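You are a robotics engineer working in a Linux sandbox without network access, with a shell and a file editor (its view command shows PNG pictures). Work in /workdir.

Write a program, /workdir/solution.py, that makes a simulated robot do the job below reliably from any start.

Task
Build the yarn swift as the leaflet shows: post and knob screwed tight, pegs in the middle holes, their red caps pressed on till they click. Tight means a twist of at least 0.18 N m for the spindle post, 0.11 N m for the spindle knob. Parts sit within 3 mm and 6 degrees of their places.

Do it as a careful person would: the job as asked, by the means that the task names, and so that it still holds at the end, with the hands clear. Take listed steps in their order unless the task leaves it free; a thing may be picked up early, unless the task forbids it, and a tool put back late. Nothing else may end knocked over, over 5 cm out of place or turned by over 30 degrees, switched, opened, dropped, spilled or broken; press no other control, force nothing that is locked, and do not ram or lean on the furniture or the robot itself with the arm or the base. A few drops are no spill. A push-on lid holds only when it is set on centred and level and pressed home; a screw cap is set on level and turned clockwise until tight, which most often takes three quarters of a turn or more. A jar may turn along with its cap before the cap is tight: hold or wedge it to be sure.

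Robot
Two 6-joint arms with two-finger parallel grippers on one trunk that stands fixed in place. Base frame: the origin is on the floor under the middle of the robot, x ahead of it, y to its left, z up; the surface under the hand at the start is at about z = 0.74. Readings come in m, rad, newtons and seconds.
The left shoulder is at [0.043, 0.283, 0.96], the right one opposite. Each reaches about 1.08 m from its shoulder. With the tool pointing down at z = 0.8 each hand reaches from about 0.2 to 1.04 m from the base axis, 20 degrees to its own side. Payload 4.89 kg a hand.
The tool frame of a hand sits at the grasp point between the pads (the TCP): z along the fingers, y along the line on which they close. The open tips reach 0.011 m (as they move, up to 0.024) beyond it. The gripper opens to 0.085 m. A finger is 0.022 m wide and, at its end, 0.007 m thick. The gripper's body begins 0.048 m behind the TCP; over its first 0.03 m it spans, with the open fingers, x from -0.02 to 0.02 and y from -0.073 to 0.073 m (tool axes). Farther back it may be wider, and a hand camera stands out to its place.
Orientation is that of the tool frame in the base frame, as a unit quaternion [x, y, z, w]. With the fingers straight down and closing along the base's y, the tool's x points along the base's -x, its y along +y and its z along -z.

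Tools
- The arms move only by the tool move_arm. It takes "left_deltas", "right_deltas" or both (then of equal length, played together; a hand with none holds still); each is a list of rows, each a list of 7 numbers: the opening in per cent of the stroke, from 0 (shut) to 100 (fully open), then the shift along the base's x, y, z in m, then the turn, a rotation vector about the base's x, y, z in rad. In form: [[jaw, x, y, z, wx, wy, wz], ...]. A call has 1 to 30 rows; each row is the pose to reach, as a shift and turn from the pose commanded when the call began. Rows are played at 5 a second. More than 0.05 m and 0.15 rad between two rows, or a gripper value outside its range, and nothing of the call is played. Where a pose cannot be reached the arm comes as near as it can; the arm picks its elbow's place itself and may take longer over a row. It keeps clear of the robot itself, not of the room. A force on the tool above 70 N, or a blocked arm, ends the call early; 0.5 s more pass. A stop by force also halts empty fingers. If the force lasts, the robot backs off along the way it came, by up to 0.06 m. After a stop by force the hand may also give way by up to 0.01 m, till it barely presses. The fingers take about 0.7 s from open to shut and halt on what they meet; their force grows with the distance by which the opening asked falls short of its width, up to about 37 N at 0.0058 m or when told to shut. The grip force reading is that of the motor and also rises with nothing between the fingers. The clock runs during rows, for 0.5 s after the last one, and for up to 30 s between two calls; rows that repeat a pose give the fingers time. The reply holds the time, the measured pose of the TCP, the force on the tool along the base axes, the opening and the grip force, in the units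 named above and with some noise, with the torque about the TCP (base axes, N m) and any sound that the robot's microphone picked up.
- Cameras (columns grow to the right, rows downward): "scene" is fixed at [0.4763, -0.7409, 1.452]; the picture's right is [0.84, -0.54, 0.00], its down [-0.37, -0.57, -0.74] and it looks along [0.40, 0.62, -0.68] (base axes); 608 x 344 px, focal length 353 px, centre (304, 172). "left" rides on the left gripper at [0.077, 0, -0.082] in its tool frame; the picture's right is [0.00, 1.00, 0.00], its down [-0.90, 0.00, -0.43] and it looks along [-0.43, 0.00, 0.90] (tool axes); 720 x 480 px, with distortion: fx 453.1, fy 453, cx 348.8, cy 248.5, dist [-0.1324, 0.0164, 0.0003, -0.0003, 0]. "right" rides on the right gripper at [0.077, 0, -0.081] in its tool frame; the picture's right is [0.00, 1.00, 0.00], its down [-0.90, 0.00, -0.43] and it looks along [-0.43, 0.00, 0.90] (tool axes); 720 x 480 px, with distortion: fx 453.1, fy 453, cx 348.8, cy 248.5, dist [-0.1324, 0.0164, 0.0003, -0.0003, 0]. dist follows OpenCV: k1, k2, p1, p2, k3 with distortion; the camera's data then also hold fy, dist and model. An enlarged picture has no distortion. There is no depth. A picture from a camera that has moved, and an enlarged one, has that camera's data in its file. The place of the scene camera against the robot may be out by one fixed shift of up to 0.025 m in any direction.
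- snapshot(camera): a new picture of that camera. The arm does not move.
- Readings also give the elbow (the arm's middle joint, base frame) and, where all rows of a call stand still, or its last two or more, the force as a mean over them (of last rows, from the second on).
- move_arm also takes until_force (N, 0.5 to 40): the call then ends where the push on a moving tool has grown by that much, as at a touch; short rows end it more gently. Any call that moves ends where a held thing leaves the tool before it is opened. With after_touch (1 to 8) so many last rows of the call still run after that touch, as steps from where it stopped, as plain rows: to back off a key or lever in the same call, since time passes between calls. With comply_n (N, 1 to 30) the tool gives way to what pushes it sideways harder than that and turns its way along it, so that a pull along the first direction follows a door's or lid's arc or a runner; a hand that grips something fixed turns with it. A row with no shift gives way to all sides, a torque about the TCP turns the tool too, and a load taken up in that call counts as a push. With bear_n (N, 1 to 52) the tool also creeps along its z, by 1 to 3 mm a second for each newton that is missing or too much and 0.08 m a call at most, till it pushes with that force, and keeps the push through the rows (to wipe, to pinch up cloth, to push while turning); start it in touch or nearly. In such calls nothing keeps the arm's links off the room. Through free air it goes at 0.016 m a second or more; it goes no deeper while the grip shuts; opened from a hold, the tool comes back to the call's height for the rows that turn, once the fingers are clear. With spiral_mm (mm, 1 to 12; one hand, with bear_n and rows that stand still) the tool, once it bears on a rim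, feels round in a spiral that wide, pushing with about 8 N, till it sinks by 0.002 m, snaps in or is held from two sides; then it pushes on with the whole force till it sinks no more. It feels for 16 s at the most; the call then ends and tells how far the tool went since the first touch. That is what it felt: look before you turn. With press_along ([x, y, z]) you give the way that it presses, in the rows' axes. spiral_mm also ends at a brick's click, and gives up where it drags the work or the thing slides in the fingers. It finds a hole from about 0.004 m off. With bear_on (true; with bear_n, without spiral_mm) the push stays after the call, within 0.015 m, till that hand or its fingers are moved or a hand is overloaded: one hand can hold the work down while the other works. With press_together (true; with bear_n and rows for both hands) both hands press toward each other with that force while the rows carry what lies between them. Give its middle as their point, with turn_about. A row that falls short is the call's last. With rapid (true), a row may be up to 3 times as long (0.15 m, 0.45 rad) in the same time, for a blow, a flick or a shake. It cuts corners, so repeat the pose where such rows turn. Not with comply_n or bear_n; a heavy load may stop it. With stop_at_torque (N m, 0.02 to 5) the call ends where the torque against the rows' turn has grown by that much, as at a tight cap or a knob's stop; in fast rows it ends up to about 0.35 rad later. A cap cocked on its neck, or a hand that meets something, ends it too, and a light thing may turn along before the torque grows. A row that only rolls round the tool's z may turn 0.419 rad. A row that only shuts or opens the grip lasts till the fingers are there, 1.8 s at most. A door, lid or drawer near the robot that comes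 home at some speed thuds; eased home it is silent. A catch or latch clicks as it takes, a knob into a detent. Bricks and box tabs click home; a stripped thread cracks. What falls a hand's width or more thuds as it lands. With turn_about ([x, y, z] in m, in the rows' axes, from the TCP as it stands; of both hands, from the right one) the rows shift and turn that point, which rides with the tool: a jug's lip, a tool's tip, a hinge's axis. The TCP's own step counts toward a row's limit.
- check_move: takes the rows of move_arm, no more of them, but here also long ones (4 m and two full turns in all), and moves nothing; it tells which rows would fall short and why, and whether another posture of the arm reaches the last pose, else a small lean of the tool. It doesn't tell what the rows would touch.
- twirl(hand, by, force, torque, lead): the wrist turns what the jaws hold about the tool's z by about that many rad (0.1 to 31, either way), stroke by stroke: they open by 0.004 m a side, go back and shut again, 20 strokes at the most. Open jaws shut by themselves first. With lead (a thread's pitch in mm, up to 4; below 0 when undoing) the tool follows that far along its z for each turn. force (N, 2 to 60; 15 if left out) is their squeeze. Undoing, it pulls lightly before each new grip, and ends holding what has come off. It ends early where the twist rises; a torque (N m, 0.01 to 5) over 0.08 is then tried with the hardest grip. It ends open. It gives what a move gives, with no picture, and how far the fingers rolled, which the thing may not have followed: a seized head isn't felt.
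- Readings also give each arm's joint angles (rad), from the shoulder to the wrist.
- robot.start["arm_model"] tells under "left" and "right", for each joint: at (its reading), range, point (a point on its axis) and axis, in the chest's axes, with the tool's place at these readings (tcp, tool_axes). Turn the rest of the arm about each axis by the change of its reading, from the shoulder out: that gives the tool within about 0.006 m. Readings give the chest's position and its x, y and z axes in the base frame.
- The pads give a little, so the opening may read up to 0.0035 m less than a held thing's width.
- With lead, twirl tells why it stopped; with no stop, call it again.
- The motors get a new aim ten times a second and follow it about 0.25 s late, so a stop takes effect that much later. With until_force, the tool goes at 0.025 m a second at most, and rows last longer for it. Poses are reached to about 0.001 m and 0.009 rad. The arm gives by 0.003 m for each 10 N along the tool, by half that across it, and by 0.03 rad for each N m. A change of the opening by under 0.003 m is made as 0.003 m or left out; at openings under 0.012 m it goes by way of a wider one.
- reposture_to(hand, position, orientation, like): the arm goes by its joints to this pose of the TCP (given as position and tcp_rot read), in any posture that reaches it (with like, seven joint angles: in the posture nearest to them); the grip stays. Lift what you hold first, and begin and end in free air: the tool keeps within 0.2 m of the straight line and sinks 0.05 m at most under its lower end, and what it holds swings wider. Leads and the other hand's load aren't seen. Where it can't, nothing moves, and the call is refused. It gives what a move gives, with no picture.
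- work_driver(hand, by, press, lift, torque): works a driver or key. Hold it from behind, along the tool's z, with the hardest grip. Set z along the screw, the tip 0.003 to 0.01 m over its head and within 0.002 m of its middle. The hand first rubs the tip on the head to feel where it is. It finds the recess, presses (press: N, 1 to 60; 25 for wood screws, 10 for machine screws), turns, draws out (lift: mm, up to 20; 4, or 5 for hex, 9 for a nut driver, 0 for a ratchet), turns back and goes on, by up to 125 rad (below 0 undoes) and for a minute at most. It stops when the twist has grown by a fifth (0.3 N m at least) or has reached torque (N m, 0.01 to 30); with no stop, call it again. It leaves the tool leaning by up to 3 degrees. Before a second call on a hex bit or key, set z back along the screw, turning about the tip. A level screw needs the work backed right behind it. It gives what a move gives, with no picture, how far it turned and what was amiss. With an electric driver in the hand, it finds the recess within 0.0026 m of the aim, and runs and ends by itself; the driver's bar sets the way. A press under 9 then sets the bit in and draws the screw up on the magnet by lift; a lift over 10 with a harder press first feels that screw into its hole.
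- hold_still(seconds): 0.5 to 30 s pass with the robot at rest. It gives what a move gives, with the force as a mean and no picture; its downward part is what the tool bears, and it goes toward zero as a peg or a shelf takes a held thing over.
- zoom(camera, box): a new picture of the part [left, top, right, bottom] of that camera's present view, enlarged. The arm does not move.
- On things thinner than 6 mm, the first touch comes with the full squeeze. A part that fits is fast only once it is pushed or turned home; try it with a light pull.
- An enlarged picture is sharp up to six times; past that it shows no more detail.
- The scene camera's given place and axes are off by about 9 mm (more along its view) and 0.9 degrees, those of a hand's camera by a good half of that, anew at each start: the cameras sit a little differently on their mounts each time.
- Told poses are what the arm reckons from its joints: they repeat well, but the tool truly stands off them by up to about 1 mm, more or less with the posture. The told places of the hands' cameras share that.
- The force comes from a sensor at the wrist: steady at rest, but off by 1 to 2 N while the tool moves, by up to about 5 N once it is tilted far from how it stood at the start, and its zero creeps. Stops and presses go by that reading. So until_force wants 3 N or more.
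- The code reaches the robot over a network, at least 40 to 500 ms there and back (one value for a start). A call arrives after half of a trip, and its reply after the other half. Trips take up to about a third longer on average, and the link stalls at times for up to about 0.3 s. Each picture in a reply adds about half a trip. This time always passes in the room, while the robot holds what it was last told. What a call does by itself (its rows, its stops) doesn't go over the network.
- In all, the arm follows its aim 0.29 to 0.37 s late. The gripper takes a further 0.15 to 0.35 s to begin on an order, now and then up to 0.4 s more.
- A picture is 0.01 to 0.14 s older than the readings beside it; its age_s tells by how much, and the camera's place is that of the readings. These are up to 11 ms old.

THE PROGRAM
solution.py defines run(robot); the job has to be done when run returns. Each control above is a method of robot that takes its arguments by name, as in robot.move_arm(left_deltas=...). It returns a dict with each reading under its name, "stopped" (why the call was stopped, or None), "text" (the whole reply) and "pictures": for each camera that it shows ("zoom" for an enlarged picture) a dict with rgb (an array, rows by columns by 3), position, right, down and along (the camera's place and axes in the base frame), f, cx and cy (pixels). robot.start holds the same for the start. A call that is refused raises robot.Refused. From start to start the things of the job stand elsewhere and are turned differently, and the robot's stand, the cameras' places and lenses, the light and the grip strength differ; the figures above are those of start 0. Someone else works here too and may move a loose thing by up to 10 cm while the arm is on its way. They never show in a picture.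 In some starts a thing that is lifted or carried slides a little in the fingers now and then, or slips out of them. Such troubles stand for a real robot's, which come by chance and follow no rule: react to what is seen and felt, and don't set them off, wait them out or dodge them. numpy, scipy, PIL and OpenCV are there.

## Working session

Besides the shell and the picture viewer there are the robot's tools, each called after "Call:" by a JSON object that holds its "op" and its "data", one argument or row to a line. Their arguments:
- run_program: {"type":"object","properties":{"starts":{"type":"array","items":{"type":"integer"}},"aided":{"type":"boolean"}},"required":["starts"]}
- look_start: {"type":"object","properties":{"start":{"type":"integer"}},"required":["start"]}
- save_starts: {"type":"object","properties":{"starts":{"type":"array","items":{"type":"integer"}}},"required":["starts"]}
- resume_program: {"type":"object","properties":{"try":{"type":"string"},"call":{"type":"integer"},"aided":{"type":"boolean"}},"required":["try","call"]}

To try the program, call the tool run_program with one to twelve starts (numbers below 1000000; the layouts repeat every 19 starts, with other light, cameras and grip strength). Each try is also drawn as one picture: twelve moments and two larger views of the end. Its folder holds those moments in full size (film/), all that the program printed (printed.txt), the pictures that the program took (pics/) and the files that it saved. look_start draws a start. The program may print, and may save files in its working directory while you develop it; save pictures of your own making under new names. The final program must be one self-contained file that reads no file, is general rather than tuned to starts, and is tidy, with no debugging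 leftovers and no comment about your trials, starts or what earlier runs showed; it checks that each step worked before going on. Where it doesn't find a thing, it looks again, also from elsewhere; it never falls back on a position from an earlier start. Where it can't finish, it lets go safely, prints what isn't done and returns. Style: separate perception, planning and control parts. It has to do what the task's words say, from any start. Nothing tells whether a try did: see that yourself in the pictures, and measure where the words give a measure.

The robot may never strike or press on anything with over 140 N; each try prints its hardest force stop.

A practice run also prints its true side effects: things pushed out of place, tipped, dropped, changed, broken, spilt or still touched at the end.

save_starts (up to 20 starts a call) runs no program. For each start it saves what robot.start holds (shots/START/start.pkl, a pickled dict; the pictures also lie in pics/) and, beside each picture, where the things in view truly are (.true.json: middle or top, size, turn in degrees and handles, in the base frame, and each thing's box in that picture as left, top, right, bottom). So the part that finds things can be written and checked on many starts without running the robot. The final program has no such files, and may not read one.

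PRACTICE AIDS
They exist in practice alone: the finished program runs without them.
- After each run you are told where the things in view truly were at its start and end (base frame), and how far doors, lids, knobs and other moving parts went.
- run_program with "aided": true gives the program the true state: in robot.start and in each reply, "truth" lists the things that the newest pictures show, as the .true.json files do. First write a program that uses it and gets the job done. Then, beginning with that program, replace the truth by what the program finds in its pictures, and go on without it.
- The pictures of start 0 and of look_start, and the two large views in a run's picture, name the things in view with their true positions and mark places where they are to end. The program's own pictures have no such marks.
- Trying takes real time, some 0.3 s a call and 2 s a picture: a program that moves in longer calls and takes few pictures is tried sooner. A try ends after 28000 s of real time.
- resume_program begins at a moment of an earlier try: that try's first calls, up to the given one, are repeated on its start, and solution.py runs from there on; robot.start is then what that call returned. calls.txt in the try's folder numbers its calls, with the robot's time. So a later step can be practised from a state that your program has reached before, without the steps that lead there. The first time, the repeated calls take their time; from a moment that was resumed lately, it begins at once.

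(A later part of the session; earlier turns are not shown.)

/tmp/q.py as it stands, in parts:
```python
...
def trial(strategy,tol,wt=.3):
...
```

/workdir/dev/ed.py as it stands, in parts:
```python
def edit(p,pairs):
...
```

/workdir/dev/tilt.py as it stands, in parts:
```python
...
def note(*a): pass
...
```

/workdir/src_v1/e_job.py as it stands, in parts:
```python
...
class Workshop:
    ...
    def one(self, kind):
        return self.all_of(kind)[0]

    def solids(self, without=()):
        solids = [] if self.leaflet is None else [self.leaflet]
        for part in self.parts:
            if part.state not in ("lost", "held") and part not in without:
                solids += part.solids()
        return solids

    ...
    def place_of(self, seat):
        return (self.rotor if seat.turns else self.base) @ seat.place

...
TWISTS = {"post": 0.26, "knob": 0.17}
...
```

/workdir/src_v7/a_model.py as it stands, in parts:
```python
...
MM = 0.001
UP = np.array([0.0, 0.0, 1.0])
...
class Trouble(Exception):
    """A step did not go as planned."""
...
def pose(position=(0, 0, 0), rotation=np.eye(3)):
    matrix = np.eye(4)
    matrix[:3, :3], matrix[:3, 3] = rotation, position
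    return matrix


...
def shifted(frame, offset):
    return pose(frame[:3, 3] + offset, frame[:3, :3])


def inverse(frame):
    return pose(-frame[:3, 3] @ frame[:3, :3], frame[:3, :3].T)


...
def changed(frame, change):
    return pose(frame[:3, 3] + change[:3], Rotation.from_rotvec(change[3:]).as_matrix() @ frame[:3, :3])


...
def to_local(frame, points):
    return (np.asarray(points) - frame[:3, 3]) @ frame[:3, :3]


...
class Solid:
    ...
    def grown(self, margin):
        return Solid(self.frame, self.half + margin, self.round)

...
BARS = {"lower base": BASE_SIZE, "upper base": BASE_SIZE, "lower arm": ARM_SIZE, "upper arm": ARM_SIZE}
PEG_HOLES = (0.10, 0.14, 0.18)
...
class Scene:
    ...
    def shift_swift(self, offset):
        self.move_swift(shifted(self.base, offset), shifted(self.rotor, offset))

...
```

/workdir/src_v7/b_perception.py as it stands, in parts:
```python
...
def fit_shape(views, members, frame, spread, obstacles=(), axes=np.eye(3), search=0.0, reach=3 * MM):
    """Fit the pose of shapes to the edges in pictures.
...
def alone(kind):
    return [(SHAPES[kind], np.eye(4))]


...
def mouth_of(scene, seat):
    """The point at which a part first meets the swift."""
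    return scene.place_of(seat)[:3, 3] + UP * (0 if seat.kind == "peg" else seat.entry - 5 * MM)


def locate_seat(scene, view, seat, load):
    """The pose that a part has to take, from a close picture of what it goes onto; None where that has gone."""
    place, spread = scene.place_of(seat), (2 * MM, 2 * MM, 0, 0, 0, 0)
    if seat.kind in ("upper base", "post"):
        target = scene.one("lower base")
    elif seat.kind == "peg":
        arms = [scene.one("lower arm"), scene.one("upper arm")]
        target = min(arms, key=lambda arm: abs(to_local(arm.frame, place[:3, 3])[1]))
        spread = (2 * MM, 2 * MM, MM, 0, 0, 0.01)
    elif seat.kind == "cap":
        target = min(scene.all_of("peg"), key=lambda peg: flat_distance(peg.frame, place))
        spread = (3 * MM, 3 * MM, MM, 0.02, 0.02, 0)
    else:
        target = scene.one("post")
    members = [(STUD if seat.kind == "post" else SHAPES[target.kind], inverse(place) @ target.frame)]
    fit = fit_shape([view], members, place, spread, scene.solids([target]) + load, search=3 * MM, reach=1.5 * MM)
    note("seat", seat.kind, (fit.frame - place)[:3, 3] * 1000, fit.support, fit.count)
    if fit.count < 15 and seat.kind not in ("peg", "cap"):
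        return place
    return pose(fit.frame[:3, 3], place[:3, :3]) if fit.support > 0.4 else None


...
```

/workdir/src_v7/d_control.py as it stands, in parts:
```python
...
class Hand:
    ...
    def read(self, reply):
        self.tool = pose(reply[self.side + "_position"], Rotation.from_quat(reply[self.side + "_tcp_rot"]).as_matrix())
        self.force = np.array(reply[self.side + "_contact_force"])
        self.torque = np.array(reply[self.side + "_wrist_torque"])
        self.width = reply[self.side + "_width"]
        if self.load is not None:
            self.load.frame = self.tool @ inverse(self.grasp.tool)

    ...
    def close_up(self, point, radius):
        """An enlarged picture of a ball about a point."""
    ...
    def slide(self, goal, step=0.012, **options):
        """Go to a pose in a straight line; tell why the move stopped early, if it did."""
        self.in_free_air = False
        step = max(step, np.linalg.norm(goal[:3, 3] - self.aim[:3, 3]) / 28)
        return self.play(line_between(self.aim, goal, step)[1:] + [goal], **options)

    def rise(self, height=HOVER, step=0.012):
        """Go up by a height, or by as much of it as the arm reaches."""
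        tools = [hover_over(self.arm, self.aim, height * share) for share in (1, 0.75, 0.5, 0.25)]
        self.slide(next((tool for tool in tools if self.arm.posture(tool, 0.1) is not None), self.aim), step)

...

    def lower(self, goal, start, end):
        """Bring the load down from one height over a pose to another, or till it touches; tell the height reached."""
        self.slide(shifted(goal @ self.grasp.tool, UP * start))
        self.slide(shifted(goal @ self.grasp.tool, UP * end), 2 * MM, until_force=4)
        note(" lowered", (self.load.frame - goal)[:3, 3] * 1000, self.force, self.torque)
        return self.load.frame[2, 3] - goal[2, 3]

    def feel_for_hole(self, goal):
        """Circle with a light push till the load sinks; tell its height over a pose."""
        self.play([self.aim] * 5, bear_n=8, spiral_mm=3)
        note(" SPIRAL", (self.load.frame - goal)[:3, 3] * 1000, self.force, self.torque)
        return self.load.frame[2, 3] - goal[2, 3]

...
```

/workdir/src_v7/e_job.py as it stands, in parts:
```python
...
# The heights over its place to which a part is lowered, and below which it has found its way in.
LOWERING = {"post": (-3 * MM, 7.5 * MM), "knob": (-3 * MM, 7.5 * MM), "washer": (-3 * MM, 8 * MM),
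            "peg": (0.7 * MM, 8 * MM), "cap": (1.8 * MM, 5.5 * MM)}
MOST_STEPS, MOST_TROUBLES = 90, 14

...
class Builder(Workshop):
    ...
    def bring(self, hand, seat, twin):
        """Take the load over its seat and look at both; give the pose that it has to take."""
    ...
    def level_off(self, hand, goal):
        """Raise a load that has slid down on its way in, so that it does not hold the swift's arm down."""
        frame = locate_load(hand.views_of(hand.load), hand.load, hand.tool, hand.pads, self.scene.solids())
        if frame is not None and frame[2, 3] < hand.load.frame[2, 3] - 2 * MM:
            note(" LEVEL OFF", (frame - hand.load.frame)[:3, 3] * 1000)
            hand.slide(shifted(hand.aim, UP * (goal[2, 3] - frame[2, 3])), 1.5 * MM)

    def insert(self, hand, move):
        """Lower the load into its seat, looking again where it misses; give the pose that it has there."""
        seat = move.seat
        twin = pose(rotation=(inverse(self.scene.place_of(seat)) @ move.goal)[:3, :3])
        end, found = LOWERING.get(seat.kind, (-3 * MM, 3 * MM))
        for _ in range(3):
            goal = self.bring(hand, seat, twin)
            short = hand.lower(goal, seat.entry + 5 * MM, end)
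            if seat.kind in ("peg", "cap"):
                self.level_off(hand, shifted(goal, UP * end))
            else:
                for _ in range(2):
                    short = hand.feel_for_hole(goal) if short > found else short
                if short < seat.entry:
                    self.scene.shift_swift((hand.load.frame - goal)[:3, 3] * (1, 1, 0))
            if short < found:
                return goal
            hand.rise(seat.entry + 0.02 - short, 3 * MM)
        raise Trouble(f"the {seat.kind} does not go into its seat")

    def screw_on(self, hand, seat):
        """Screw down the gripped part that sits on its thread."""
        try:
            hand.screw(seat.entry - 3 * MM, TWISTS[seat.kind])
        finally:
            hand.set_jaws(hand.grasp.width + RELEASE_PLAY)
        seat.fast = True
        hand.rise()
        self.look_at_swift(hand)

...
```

```bash
cd /workdir; cat > /tmp/e.py <<'E'
exec(open('dev/ed.py').read())
edit('src/d_control.py',[('''    def lower(self, goal, start, end):''','''    def line_up(self, goal, height, along):
        """Hold the load over a pose, most truly along one direction; give the pose to aim at for that.

        The arm only goes to the points of a grid; slight tilts of the load put it on different ones.
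        """
        tried = []
        for tilts in itertools.product((0, 0.007, -0.007), repeat=2):
            aim = changed(goal, np.array([0, 0, 0, *tilts, 0]))
            self.slide(shifted(aim @ self.grasp.tool, UP * height))
            stray = (self.load.frame - goal)[:3, 3]
            tried.append((np.hypot(stray @ along, 0.3 * stray @ np.cross(UP, along)), aim))
            note("  line up", stray @ along * 1000, stray @ np.cross(UP, along) * 1000)
            if tried[-1][0] < 0.2 * MM:
                break
        return min(tried, key=lambda trial: trial[0])[1]

    def lower(self, goal, start, end):''')])
edit('src/b_perception.py',[('''def locate_seat(scene, view, seat, load):''','''def arm_of(scene, seat):
    """The swift's arm that has the hole for a peg's seat."""
    return scene.one("lower arm" if abs(seat.place[1, 3]) < 0.01 else "upper arm")


def height_of_hole(scene, view, seat, load):
    """How high a peg's hole stands, from the way in which its arm has rocked about the hub."""
    arm = arm_of(scene, seat)
    spread = (0.7 * MM, 0.7 * MM, 0.3 * MM, 0.03, 0.03, 0.03)
    fit = fit_shape([view], alone(arm.kind), arm.frame, spread, scene.solids([arm]) + load, reach=2.5 * MM)
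    note("  hole", (fit.frame @ inverse(arm.frame) @ scene.place_of(seat) - scene.place_of(seat))[:3, 3] * 1000, fit.support, fit.count)
    return (fit.frame @ inverse(arm.frame) @ scene.place_of(seat))[2, 3]


def locate_seat(scene, view, seat, load):'''),
('''        arms = [scene.one("lower arm"), scene.one("upper arm")]
        target = min(arms, key=lambda arm: abs(to_local(arm.frame, place[:3, 3])[1]))
''','''        target = arm_of(scene, seat)
''')])
edit('src/e_job.py',[(('''    def insert(self, hand, move):''','''    def screw_on('''),'''    def start_peg(self, hand, seat, goal, bias):
        """Bring a peg's foot just into its hole; give the pose to aim at from there, or None if it rubs.

        A foot that rubs drags the arm down, which then springs back and shakes the other pegs out.
        """
        def height():
            view = hand.close_up(mouth_of(self.scene, seat), 0.03)
            return height_of_hole(self.scene, view, seat, [solid.grown(MM) for solid in hand.load.solids()])

        outward = self.scene.rotor[:3, :3] @ seat.place[:3, 3] * (1, 1, 0) / PEG_HOLES[1]
        aim = hand.line_up(shifted(goal, bias * outward), seat.entry + 5 * MM, outward)
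        level = height()
        hand.lower(aim, seat.entry + 5 * MM, PEG_STARTED)
        dip = level - height()
        note(" START PEG", bias * 1000, "dip", dip * 1000, "r", (hand.load.frame - goal)[:3, 3] @ outward * 1000)
        return aim if dip < 1.1 * MM else None

    def lower_into(self, hand, seat, goal, attempt):
        """Lower the load toward its pose in a seat; tell the height over that pose at which it ends."""
        start, end = seat.entry + 5 * MM, LOWERING[seat.kind][0]
        if seat.kind == "peg":
            start, goal = PEG_STARTED, self.start_peg(hand, seat, goal, PEG_BIASES[attempt])
        if goal is None:
            return start
        short = hand.lower(goal, start, end)
        if seat.kind in ("peg", "cap"):
            self.level_off(hand, shifted(goal, UP * end))
            return short
        for _ in range(2):
            short = hand.feel_for_hole(goal) if short > LOWERING[seat.kind][1] else short
        if short < seat.entry:
            self.scene.shift_swift((hand.load.frame - goal)[:3, 3] * (1, 1, 0))
        return short

    def insert(self, hand, move):
        """Lower the load into its seat, looking again where it misses; give the pose that it has there."""
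        seat = move.seat
        twin = pose(rotation=(inverse(self.scene.place_of(seat)) @ move.goal)[:3, :3])
        for attempt in range(3):
            goal = self.bring(hand, seat, twin)
            short = self.lower_into(hand, seat, goal, attempt)
            if short < LOWERING[seat.kind][1]:
                return goal
            hand.rise(seat.entry + 0.02 - short, 2 * MM)
        raise Trouble(f"the {seat.kind} does not go into its seat")

'''),
(('''LOWERING = {"post"''','''MOST_STEPS, MOST'''),'''LOWERING = {**dict.fromkeys([*BARS, "spacer"], (-3 * MM, 3 * MM)), **dict.fromkeys(TWISTS, (-3 * MM, 7.5 * MM)),
            "washer": (-3 * MM, 8 * MM), "peg": (0.7 * MM, 8 * MM), "cap": (1.8 * MM, 5.5 * MM)}
# How far outward of its hole's middle a peg is aimed, attempt by attempt: on the inner side its foot jams.
PEG_BIASES = (0.35 * MM, -0.05 * MM, 0.75 * MM)
PEG_STARTED = 11.5 * MM
''')])
E
python3 /tmp/e.py; cat dev/ed.py; python3 - <<'E'
import glob,re
for run in sorted(glob.glob('/workdir/runs/0[345]*_start*')):
    try: L=open(run+'/log.txt').read().split('\n')
    except: continue
    T={int(l.split()[0]):float(l.split()[1]) for l in open(run+'/calls.txt') if l[0].isdigit()}
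    for i,l in enumerate(L):
        if 'TROUBLE' in l and ('left the' in l):
            j=max(k for k in range(i) if 'closed' in L[k]); blk=L[j:i]
            if any('INJECT' in x for x in blk): continue
            a,b=int(L[j].split()[0]),int(l.split()[0]); print(run[14:],l,[round(T[c]-T[a],1) for c in range(a+1,b+1)])
E
```

```text
def edit(p,pairs):
    p='/workdir/'+p; s=open(p).read()
    for a,b in pairs:
        if isinstance(a,tuple):
            assert s.count(a[0])==1,(p,a[0],s.count(a[0]))
            i=s.index(a[0]); j=s.index(a[1],i+1) if a[1] else len(s); s=s[:i]+b+s[j:]
        else:
            assert s.count(a)==1,(p,a,s.count(a)); s=s.replace(a,b)
    open(p,'w').write(s)
047_start14 664 TROUBLE the cap left the right hand [1.9, 2.0, 4.5]
047_start18 336 TROUBLE the washer left the left hand [1.8]
047_start7 97 TROUBLE the lower base left the left hand [2.3, 2.6, 3.3, 7.3]Traceback (most recent call last):
  File "<stdin>", line 5, in <module>
FileNotFoundError: [Errno 2] No such file or directory: '/workdir/runs/048_start13/calls.txt'
```

```bash
cd /workdir && ls && wc -l src/*.py && cat build.sh && cat exp/note.py exp/go.py
```

```text
build.sh
dev
exp
pics
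res.sh
resm.sh
runs
shots
solution.py
src
src_v1
src_v2
src_v3
src_v4
src_v5
src_v6
src_v7
start0
tools.py
   384 src/a_model.py
   719 src/b_perception.py
   950 src/c_planning.py
   310 src/d_control.py
   449 src/e_job.py
  2812 total
#!/bin/bash
# build.sh [extra file]: concatenates src into solution.py; with an extra file, appends it (experiments)
cd /workdir; cat src/[a-e]_*.py $@ > solution.py; python3 -c "import ast;ast.parse(open('/workdir/solution.py').read())"

import pickle, base64, traceback, time, zlib
np.set_printoptions(suppress=True,precision=2,linewidth=200)
class Spy:
    calls=0; t=0
    def __init__(self,robot): self._r=robot; self.start=robot.start; self.Refused=robot.Refused
    def __getattr__(self,name):
        f=getattr(self._r,name)
        def g(**k):
            r=f(**k); Spy.calls+=1; Spy.t=r.get('time_s',Spy.t)
            if r.get('heard'): note('  HEARD',name,r['heard'],[l for l in r['text'].split('\n') if 'snap' in l.lower()][:2] if 'snap' in r['heard'] else '')
            if r.get('stopped') and not ({'until_force','bear_n'}&set(k)): note('  STOPPED',r['stopped'])
            return r
        return g
def note(*a):
    with open('log.txt','a') as f: print(Spy.calls,*[round(float(x),3) if isinstance(x,(float,np.floating)) else x for x in a],file=f)
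def save_state(w):
    c=w.scene
    st=dict(calls=Spy.calls,parts=[(p.frame,p.state,p.origin) for p in c.parts],seats=[None if s.part is None else c.parts.index(s.part) for s in c.seats],fast=[s.fast for s in c.seats],
      leaf=None if c.leaflet is None else (c.leaflet.frame,c.leaflet.half),
      plain={k:v for k,v in vars(c).items() if isinstance(v,(np.ndarray,float,int,bool,str,type(None))) or k=='holder_seats'},
      hands={s:dict(mount=h.mount,aim=h.aim,opening=h.opening,aim_readings=h.aim_readings,first_tool=h.first_tool,
         first_picture={k:(v if k!='rgb' else np.zeros_like(v)) for k,v in h.first_picture.items()},
         load=None if h.load is None else c.parts.index(h.load),grasp=None if h.grasp is None else dict(vars(h.grasp))) for s,h in w.hands.items()})
    open(f'state_{Spy.calls}.z','wb').write(zlib.compress(pickle.dumps(st))); note('STATE',round(Spy.t))
def load_state(robot,blob):
    st=pickle.loads(zlib.decompress(base64.b64decode(blob))); robot.start.setdefault('pictures',{})
    for s in st['hands']: robot.start['pictures'][s]=st['hands'][s]['first_picture']
    w=Builder(robot); c=w.scene; Spy.calls=st['calls']; vars(c).update(st['plain']); c.site=c.base if c.site is None else c.site
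    for p,(f,s,o) in zip(c.parts,st['parts']): p.frame,p.state,p.origin=f,s,o
    for s,i in zip(c.seats,st['seats']): s.part=None if i is None else c.parts[i]
    for s,f in zip(c.seats,st.get('fast',[i is not None for i in st['seats']])): s.fast=f
    c.leaflet=None if st['leaf'] is None else Solid(*st['leaf'])
    for s,d in st['hands'].items():
        h=w.hands[s]; vars(h).update(d); h.load=None if d['load'] is None else c.parts[d['load']]; h.grasp=None if d['grasp'] is None else Grasp(**d['grasp'])
    return w
def begin(robot):
    robot=Spy(robot)
    if 'BLOBS' in globals(): return load_state(robot,BLOBS[min(BLOBS,key=lambda t:abs(t-robot.start['time_s']))])
    if 'BLOB' in globals(): return load_state(robot,BLOB)
    w=Builder(robot); w.first_look(); w.choose_site(); note('site',w.scene.base[:2,3],yaw_of(w.scene.base)); save_state(w); return w
MOST_TROUBLES=6
def run(robot):
    try:
        w=begin(robot)
        try: w.build(); note('BUILT'); print('BUILT')
        except Trouble as e: note('GAVE UP',e)
        w.stand_clear()
    except Exception: note('CRASH',traceback.format_exc()); print(traceback.format_exc()[-600:])
```

```bash
cd /workdir && cat src/a_model.py
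```

```text
"""Build a yarn swift with two arms.

The file has five parts: the model of the parts and of the gripper, perception, planning,
control, and the job itself.  Lengths are in metres, angles in radians, forces in newtons.
A pose is a 4 x 4 matrix; a part's origin is the middle of its underside, with z up.
"""
import copy
import functools
import itertools
from dataclasses import dataclass, field, replace

import cv2
import numpy as np
from scipy.optimize import least_squares
from scipy.spatial.transform import Rotation

# ======================================================================================
# Model
# ======================================================================================

MM = 0.001
UP = np.array([0.0, 0.0, 1.0])
TABLE_Z = 0.74


class Trouble(Exception):
    """A step did not go as planned."""


class Surprise(Trouble):
    """A closer look has shown that a step has to be planned anew."""


def turn(axis, angle):
    return Rotation.from_rotvec(np.asarray(axis, float) * angle).as_matrix()


def pose(position=(0, 0, 0), rotation=np.eye(3)):
    matrix = np.eye(4)
    matrix[:3, :3], matrix[:3, 3] = rotation, position
    return matrix


def upright(x, y, z=TABLE_Z, yaw=0.0):
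    return pose((x, y, z), turn(UP, yaw))


def shifted(frame, offset):
    return pose(frame[:3, 3] + offset, frame[:3, :3])


def inverse(frame):
    return pose(-frame[:3, 3] @ frame[:3, :3], frame[:3, :3].T)


def change_between(start, end):
    """The shift and the rotation vector that take one pose to another."""
    return np.concatenate([end[:3, 3] - start[:3, 3], Rotation.from_matrix(end[:3, :3] @ start[:3, :3].T).as_rotvec()])


def changed(frame, change):
    return pose(frame[:3, 3] + change[:3], Rotation.from_rotvec(change[3:]).as_matrix() @ frame[:3, :3])


def to_world(frame, points):
    return np.asarray(points) @ frame[:3, :3].T + frame[:3, 3]


def to_local(frame, points):
    return (np.asarray(points) - frame[:3, 3]) @ frame[:3, :3]


def yaw_of(frame):
    return np.arctan2(frame[1, 0], frame[0, 0])


def heading(angle):
    return np.array([np.cos(angle), np.sin(angle), 0.0])


def wrap(angle, period=2 * np.pi):
    return (angle + period / 2) % period - period / 2


def flat_distance(a, b):
    return float(np.linalg.norm(a[:2, 3] - b[:2, 3]))


@dataclass
class Solid:
    """A box, or a cylinder about its own z, given by its middle and its half sizes."""
    frame: np.ndarray
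    half: np.ndarray
    round: bool = False

    def placed(self, frame):
        return Solid(frame @ self.frame, self.half, self.round)

    def grown(self, margin):
        return Solid(self.frame, self.half + margin, self.round)

    def distance(self, points):
        local = np.abs(to_local(self.frame, points))
        if self.round:
            local = np.stack([np.hypot(local[..., 0], local[..., 1]), local[..., 2]], -1)
        out = local - (self.half[1:] if self.round else self.half)
        return np.linalg.norm(np.maximum(out, 0), axis=-1) + np.minimum(out.max(-1), 0)

    def hides(self, eye, points, margin):
        """Tell for each point whether the solid, grown by margin, lies between it and the eye."""
        start = to_local(self.frame, eye)
        ray = to_local(self.frame, points) - start + 1e-12
        half = self.half + margin
        a, b = (-half - start) / ray, (half - start) / ray
        near, far = np.minimum(a, b), np.maximum(a, b)
        if self.round:
            square = (ray[..., :2] ** 2).sum(-1)
            middle = -(ray[..., :2] @ start[:2]) / square
            spread = np.sqrt(np.maximum(middle ** 2 - (start[:2] @ start[:2] - half[0] ** 2) / square, 0))
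            near[..., :2], far[..., :2] = (middle - spread)[..., None], (middle + spread)[..., None]
        return np.maximum(near.max(-1), 0) < np.minimum(far.min(-1), 1)

    def spheres(self):
        """Spheres that fill the solid and points on its edges, as rows of x, y, z and radius."""
        radius = self.half.min()
        counts = np.ceil(2 * (self.half - radius) / max(radius, 8 * MM)).astype(int) + 1
        centres = np.array(list(itertools.product(*map(np.linspace, radius - self.half, self.half - radius, counts))))
        if self.round:
            centres = centres[np.hypot(*centres[:, :2].T) <= self.half[0] - radius + MM]
            edges = np.array([heading(angle) * self.half[0] + UP * end * self.half[2]
                              for angle in np.arange(10) * np.pi / 5 for end in (-1, 1)])
        else:
            counts = np.ceil(2 * self.half / 0.014).astype(int) + 1
            edges = np.array(list(itertools.product(*map(np.linspace, -self.half, self.half, counts))))
            edges = edges[np.isclose(abs(edges), self.half).sum(1) >= 2]
        radii = np.concatenate([np.full(len(centres), radius), np.zeros(len(edges))])
        return np.column_stack([to_world(self.frame, np.vstack([centres, edges])), radii])


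def box(low, high):
    low, high = np.array(low, float), np.array(high, float)
    return Solid(pose((low + high) / 2), np.abs(high - low) / 2)


def cylinder(radius, bottom, top):
    return Solid(pose((0, 0, (bottom + top) / 2)), np.array([radius, radius, (top - bottom) / 2]), True)


@dataclass
class Shape:
    """What a part fills, and the edges by which it shows in a picture."""
    solids: list
    lines: list = field(default_factory=list)       # straight edges: pairs of points
    rims: list = field(default_factory=list)        # level circles: x, z, radius
    profiles: list = field(default_factory=list)    # turned surfaces: radius and z, from below

    def bottom(self, frame):
        """The height of the lowest point in a pose."""
        heights = [to_world(frame, line)[:, 2] for line in self.lines]
        heights += [frame[2, 3] + profile @ (-np.hypot(*frame[2, :2]), frame[2, 2]) for profile in self.profiles]
        return np.concatenate(heights).min()


def prism_lines(outline, width):
    corners = [[np.array([x, side * width / 2, z]) for x, z in outline] for side in (-1, 1)]
    lines = [(ring[i - 1], ring[i]) for ring in corners for i in range(len(ring))]
    return lines + list(zip(*corners))


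def fixture_shape(length, width, height):
    """A block that is screwed to the table by a tab at either end."""
    end, side = length / 2, width / 2
    solids = [box((-end, -side, 0), (end, side, height)), box((-end - 0.016, -8 * MM, 0), (end + 0.016, 8 * MM, 4 * MM))]
    return Shape(solids, prism_lines([(-end, 0), (end, 0), (end, height), (-end, height)], width))


def bar_shape(size, notch_up, rims):
    length, width, height, notch = size
    end, gap, side = length / 2, notch / 2, width / 2
    back, face = (0, height) if notch_up else (height, 0)
    outline = [(-end, back), (end, back), (end, face), (gap, face), (gap, height / 2),
               (-gap, height / 2), (-gap, face), (-end, face)]
    solids = [box((-end, -side, 0), (-gap, side, height)), box((gap, -side, 0), (end, side, height)),
              box((-end, -side, back), (end, side, height / 2))]
    return Shape(solids, prism_lines(outline, width), rims)


def turned_shape(profiles, cylinders, rims=()):
    """All arguments are in millimetres."""
    return Shape([cylinder(*np.multiply(c, MM)) for c in cylinders],
                 rims=[(0, z * MM, radius * MM) for radius, z in rims],
                 profiles=[np.array(profile) * MM for profile in profiles])


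def joined(turned, other):
    return Shape(turned.solids + other.solids, other.lines, other.rims, turned.profiles)


BASE_SIZE = BASE_LENGTH, BASE_WIDTH, BASE_HEIGHT, BASE_NOTCH = 0.260, 0.040, 0.022, 0.0412
ARM_SIZE = ARM_LENGTH, ARM_WIDTH, ARM_HEIGHT, ARM_NOTCH = 0.400, 0.032, 0.018, 0.0328
BARS = {"lower base": BASE_SIZE, "upper base": BASE_SIZE, "lower arm": ARM_SIZE, "upper arm": ARM_SIZE}
PEG_HOLES = (0.10, 0.14, 0.18)
RACK_SIZE, RACK_PITCH = (0.180, 0.034, 0.020), 0.050
HOLDER_SIZE, HOLDER_SEAT = (0.098, 0.040, 0.006), 0.015
CAP_HEIGHT = 0.021
TWISTS = {"post": 0.18, "knob": 0.11}       # in N m: what counts as tight

ARM_HOLES = [(side * x, z, 5 * MM) for side in (-1, 1) for x in PEG_HOLES for z in (0, ARM_HEIGHT)]
STUD = turned_shape([[(3, 11), (3, 31), (2, 32)]], [(3, 11, 32)])
SHAPES = {
    "lower base": joined(STUD, bar_shape(BASE_SIZE, True, [])),
    "upper base": bar_shape(BASE_SIZE, False, [(0, z, 3.5 * MM) for z in (BASE_HEIGHT / 2, BASE_HEIGHT)]),
    "lower arm": bar_shape(ARM_SIZE, True, ARM_HOLES + [(0, z, 4.4 * MM) for z in (0, ARM_HEIGHT / 2)]),
    "upper arm": bar_shape(ARM_SIZE, False, ARM_HOLES + [(0, z, 4.4 * MM) for z in (ARM_HEIGHT / 2, ARM_HEIGHT)]),
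    "post": turned_shape([[(14, 0), (14, 39.3), (13.3, 40)], [(4, 40), (4, 75.5)], [(3, 75.5), (3, 84.2), (2.2, 85)]],
                         [(14, 0, 40), (4, 40, 75.5), (3, 75.5, 85)]),
    "washer": turned_shape([[(13.5, 0), (14, 0.5), (14, 2.5), (13.5, 3)]], [(14, 0, 3)], [(5.0, 3)]),
    "spacer": turned_shape([[(17.5, 0), (18, 0.5), (18, 9.5), (17.5, 10)]], [(18, 0, 10)], [(4.4, 10)]),
    "knob": turned_shape([[(9, 0), (9, 8)], [(14.3, 8), (15, 10), (15, 20.3), (13, 24)]], [(9, 0, 8), (15, 8, 24)]),
    "peg": turned_shape([[(3.3, -15.8), (4.7, -14.4), (4.7, 0)], [(7.5, 0.2), (7.5, 74.8)],
                         [(3.5, 75), (3.5, 81.9), (2.4, 83)]], [(4.7, -16, 0), (7.5, 0, 75), (3.5, 75, 83)]),
    "cap": turned_shape([[(8, 0), (10.3, 2.3), (11.75, 6.4), (11.75, 11.8), (9.9, 16.5), (5.9, 19.6), (0.1, 20.5)]],
                        [(12, 0, 21)], [(3.6, 0)]),
    "rack": fixture_shape(*RACK_SIZE),
    "holder": fixture_shape(*HOLDER_SIZE),
}


@dataclass(eq=False)
class Part:
    """One thing on the table; its state is 'loose', 'held', 'built', 'fixed' or 'lost'."""
    kind: str
    frame: np.ndarray = None
    state: str = "lost"
    origin: np.ndarray = None       # where a hand last took it from

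    def solids(self):
        return [solid.placed(self.frame) for solid in SHAPES[self.kind].solids]

    def settle(self, frame, state="loose"):
        self.frame, self.state = frame, "lost" if frame is None else state


@dataclass(eq=False)
class Seat:
    """Where a part belongs in the swift."""
    kind: str
    place: np.ndarray       # in the frame of the base, or of the arms for what turns with them
    entry: float            # how far above that place the part first meets the swift
    turns: bool = False
    part: Part = None
    fast: bool = False      # its part is in and, where that is asked, screwed tight or clicked home
    presses: int = 0


HOLE_PLACES = [PEG_HOLES[1] * heading(i * np.pi / 2) for i in range(4)]


def leaflet_steps():
    """The steps of the leaflet in their order; a step is a list of seats for one kind of part."""
    def on_axis(kind, z, entry, yaw=0.0, turns=False):
        return [Seat(kind, upright(0, 0, z * MM, yaw), entry * MM, turns)]

    def on_arms(kind, z, entry):
        return [Seat(kind, pose(hole + UP * z * MM), entry * MM, True) for hole in HOLE_PLACES]

    return [on_axis("lower base", 0, 0), on_axis("upper base", 0, 22, np.pi / 2), on_axis("post", 22, 10),
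            on_axis("washer", 62, 45), on_axis("spacer", 65, 42),
            on_axis("lower arm", 75, 32, 0, True), on_axis("upper arm", 75, 23, np.pi / 2, True),
            on_axis("washer", 93, 14), on_axis("knob", 97.5, 9.5), on_arms("peg", 93, 16), on_arms("cap", 168, 8)]


def rack_seats(rack):
    return [rack @ pose(((i - 1.5) * RACK_PITCH, 0, RACK_SIZE[2])) for i in range(4)]


def body_middle(kind):
    """The middle of a bar, or of the thickest piece of a turned part, in the part's own frame."""
    if kind in BARS:
        return UP * BARS[kind][2] / 2
    return max(SHAPES[kind].solids, key=lambda solid: solid.half[0]).frame[:3, 3]


def long_axis(kind, frame):
    return frame[:3, 0 if kind in BARS else 2]


def resting(kind, x, y, yaw=0.0, pitch=0.0, roll=0.0):
    """The pose of a part that touches the table in some attitude, with the middle of its body over x, y."""
    rotation = Rotation.from_euler("xyz", (roll, pitch, yaw)).as_matrix()
    frame = pose((x, y, 0) - rotation @ body_middle(kind), rotation)
    return shifted(frame, UP * (TABLE_Z - SHAPES[kind].bottom(frame)))


class Scene:
    """What is known of the table and of the swift so far."""

    def __init__(self):
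        self.steps = leaflet_steps()
        self.seats = [seat for step in self.steps for seat in step]
        self.parts = [Part(kind) for kind in [seat.kind for seat in self.seats] + ["rack", "holder"]]
        self.leaflet, self.table_edge, self.holder_seats = None, 0.5, []
        self.site = None                    # where the swift is to stand
        self.base = self.rotor = None       # the frames of its foot and of its arms

    def all_of(self, kind):
        return [part for part in self.parts if part.kind == kind]

    def one(self, kind):
        return self.all_of(kind)[0]

    def in_state(self, state):
        return [part for part in self.parts if part.state == state]

    def solids(self, without=()):
        solids = [] if self.leaflet is None else [self.leaflet]
        for part in self.parts:
            if part.state not in ("lost", "held") and part not in without:
                solids += part.solids()
        return solids

    def stores(self, kind):
        """The free places for a kind of part in the peg rack or on the washer holder."""
        rack = self.one("rack").frame
        frames = self.holder_seats if kind == "washer" else rack_seats(rack) if kind == "peg" and rack is not None else []
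        return [frame for frame in frames
                if all(flat_distance(part.frame, frame) > 0.01 for part in self.in_state("loose"))]

    def open_seats(self):
        """The unfinished seats of the first step that is not done."""
        steps = ([seat for seat in step if not seat.fast] for step in self.steps)
        return next((seats for seats in steps if seats), [])

    def built(self, turns):
        return [seat for seat in self.seats if seat.part is not None and seat.turns == turns]

    def place_of(self, seat):
        return (self.rotor if seat.turns else self.base) @ seat.place

    def move_swift(self, base, rotor):
        self.base, self.rotor = base, rotor
        for seat in self.built(False) + self.built(True):
            seat.part.frame = self.place_of(seat)

    def shift_swift(self, offset):
        self.move_swift(shifted(self.base, offset), shifted(self.rotor, offset))

    def fill(self, seat, part):
        seat.part, seat.fast = part, seat.kind not in ("post", "knob", "cap")
        part.settle(self.place_of(seat), "built")

    def vacate(self, seat):
        seat.part.state, seat.part, seat.fast = "lost", None, False


JAW_STROKE = 0.085
CAMERA_PLACE = (0.077, 0.0, -0.082)
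FINGER_HALF_WIDTH = 0.011


def finger_reach(opening):
    """How far the finger tips stand out beyond the tool point."""
    return float(np.interp(opening, [0, 0.015, 0.029, 0.047, 0.066, 0.085],
                           [0.0242, 0.0243, 0.0237, 0.0215, 0.0175, 0.011]))


def finger_solids(opening):
    """The fingers and their linkage in the tool frame."""
    tip, inner = finger_reach(opening), opening / 2
    knuckle = np.interp(opening, [0.0, 0.047, 0.085], [0.064, 0.068, 0.075])
    solids = []
    for side in (-1, 1):
        solids += [box((-0.011, side * inner, tip - 0.038), (0.011, side * (inner + 0.008), tip)),
                   box((-0.011, side * inner, tip - 0.038), (0.011, side * (inner + 0.015), tip - 0.006)),
                   box((-0.018, side * inner, tip - 0.070), (0.018, side * (inner + 0.032), tip - 0.040)),
                   box((-0.015, side * 0.02, -0.092), (0.015, side * knuckle, -0.052))]
    return solids


HAND_BODY = [box((-0.018, -0.035, -0.10), (0.018, 0.035, -0.048)),      # palm
             cylinder(0.039, -0.18, -0.098),
             box((0.063, -0.016, -0.116), (0.099, 0.016, -0.082)),      # camera
             box((0.035, -0.008, -0.126), (0.070, 0.008, -0.104)),      # its bracket
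             box((-0.057, -0.019, -0.121), (-0.030, 0.019, -0.082))]    # plug housing
```

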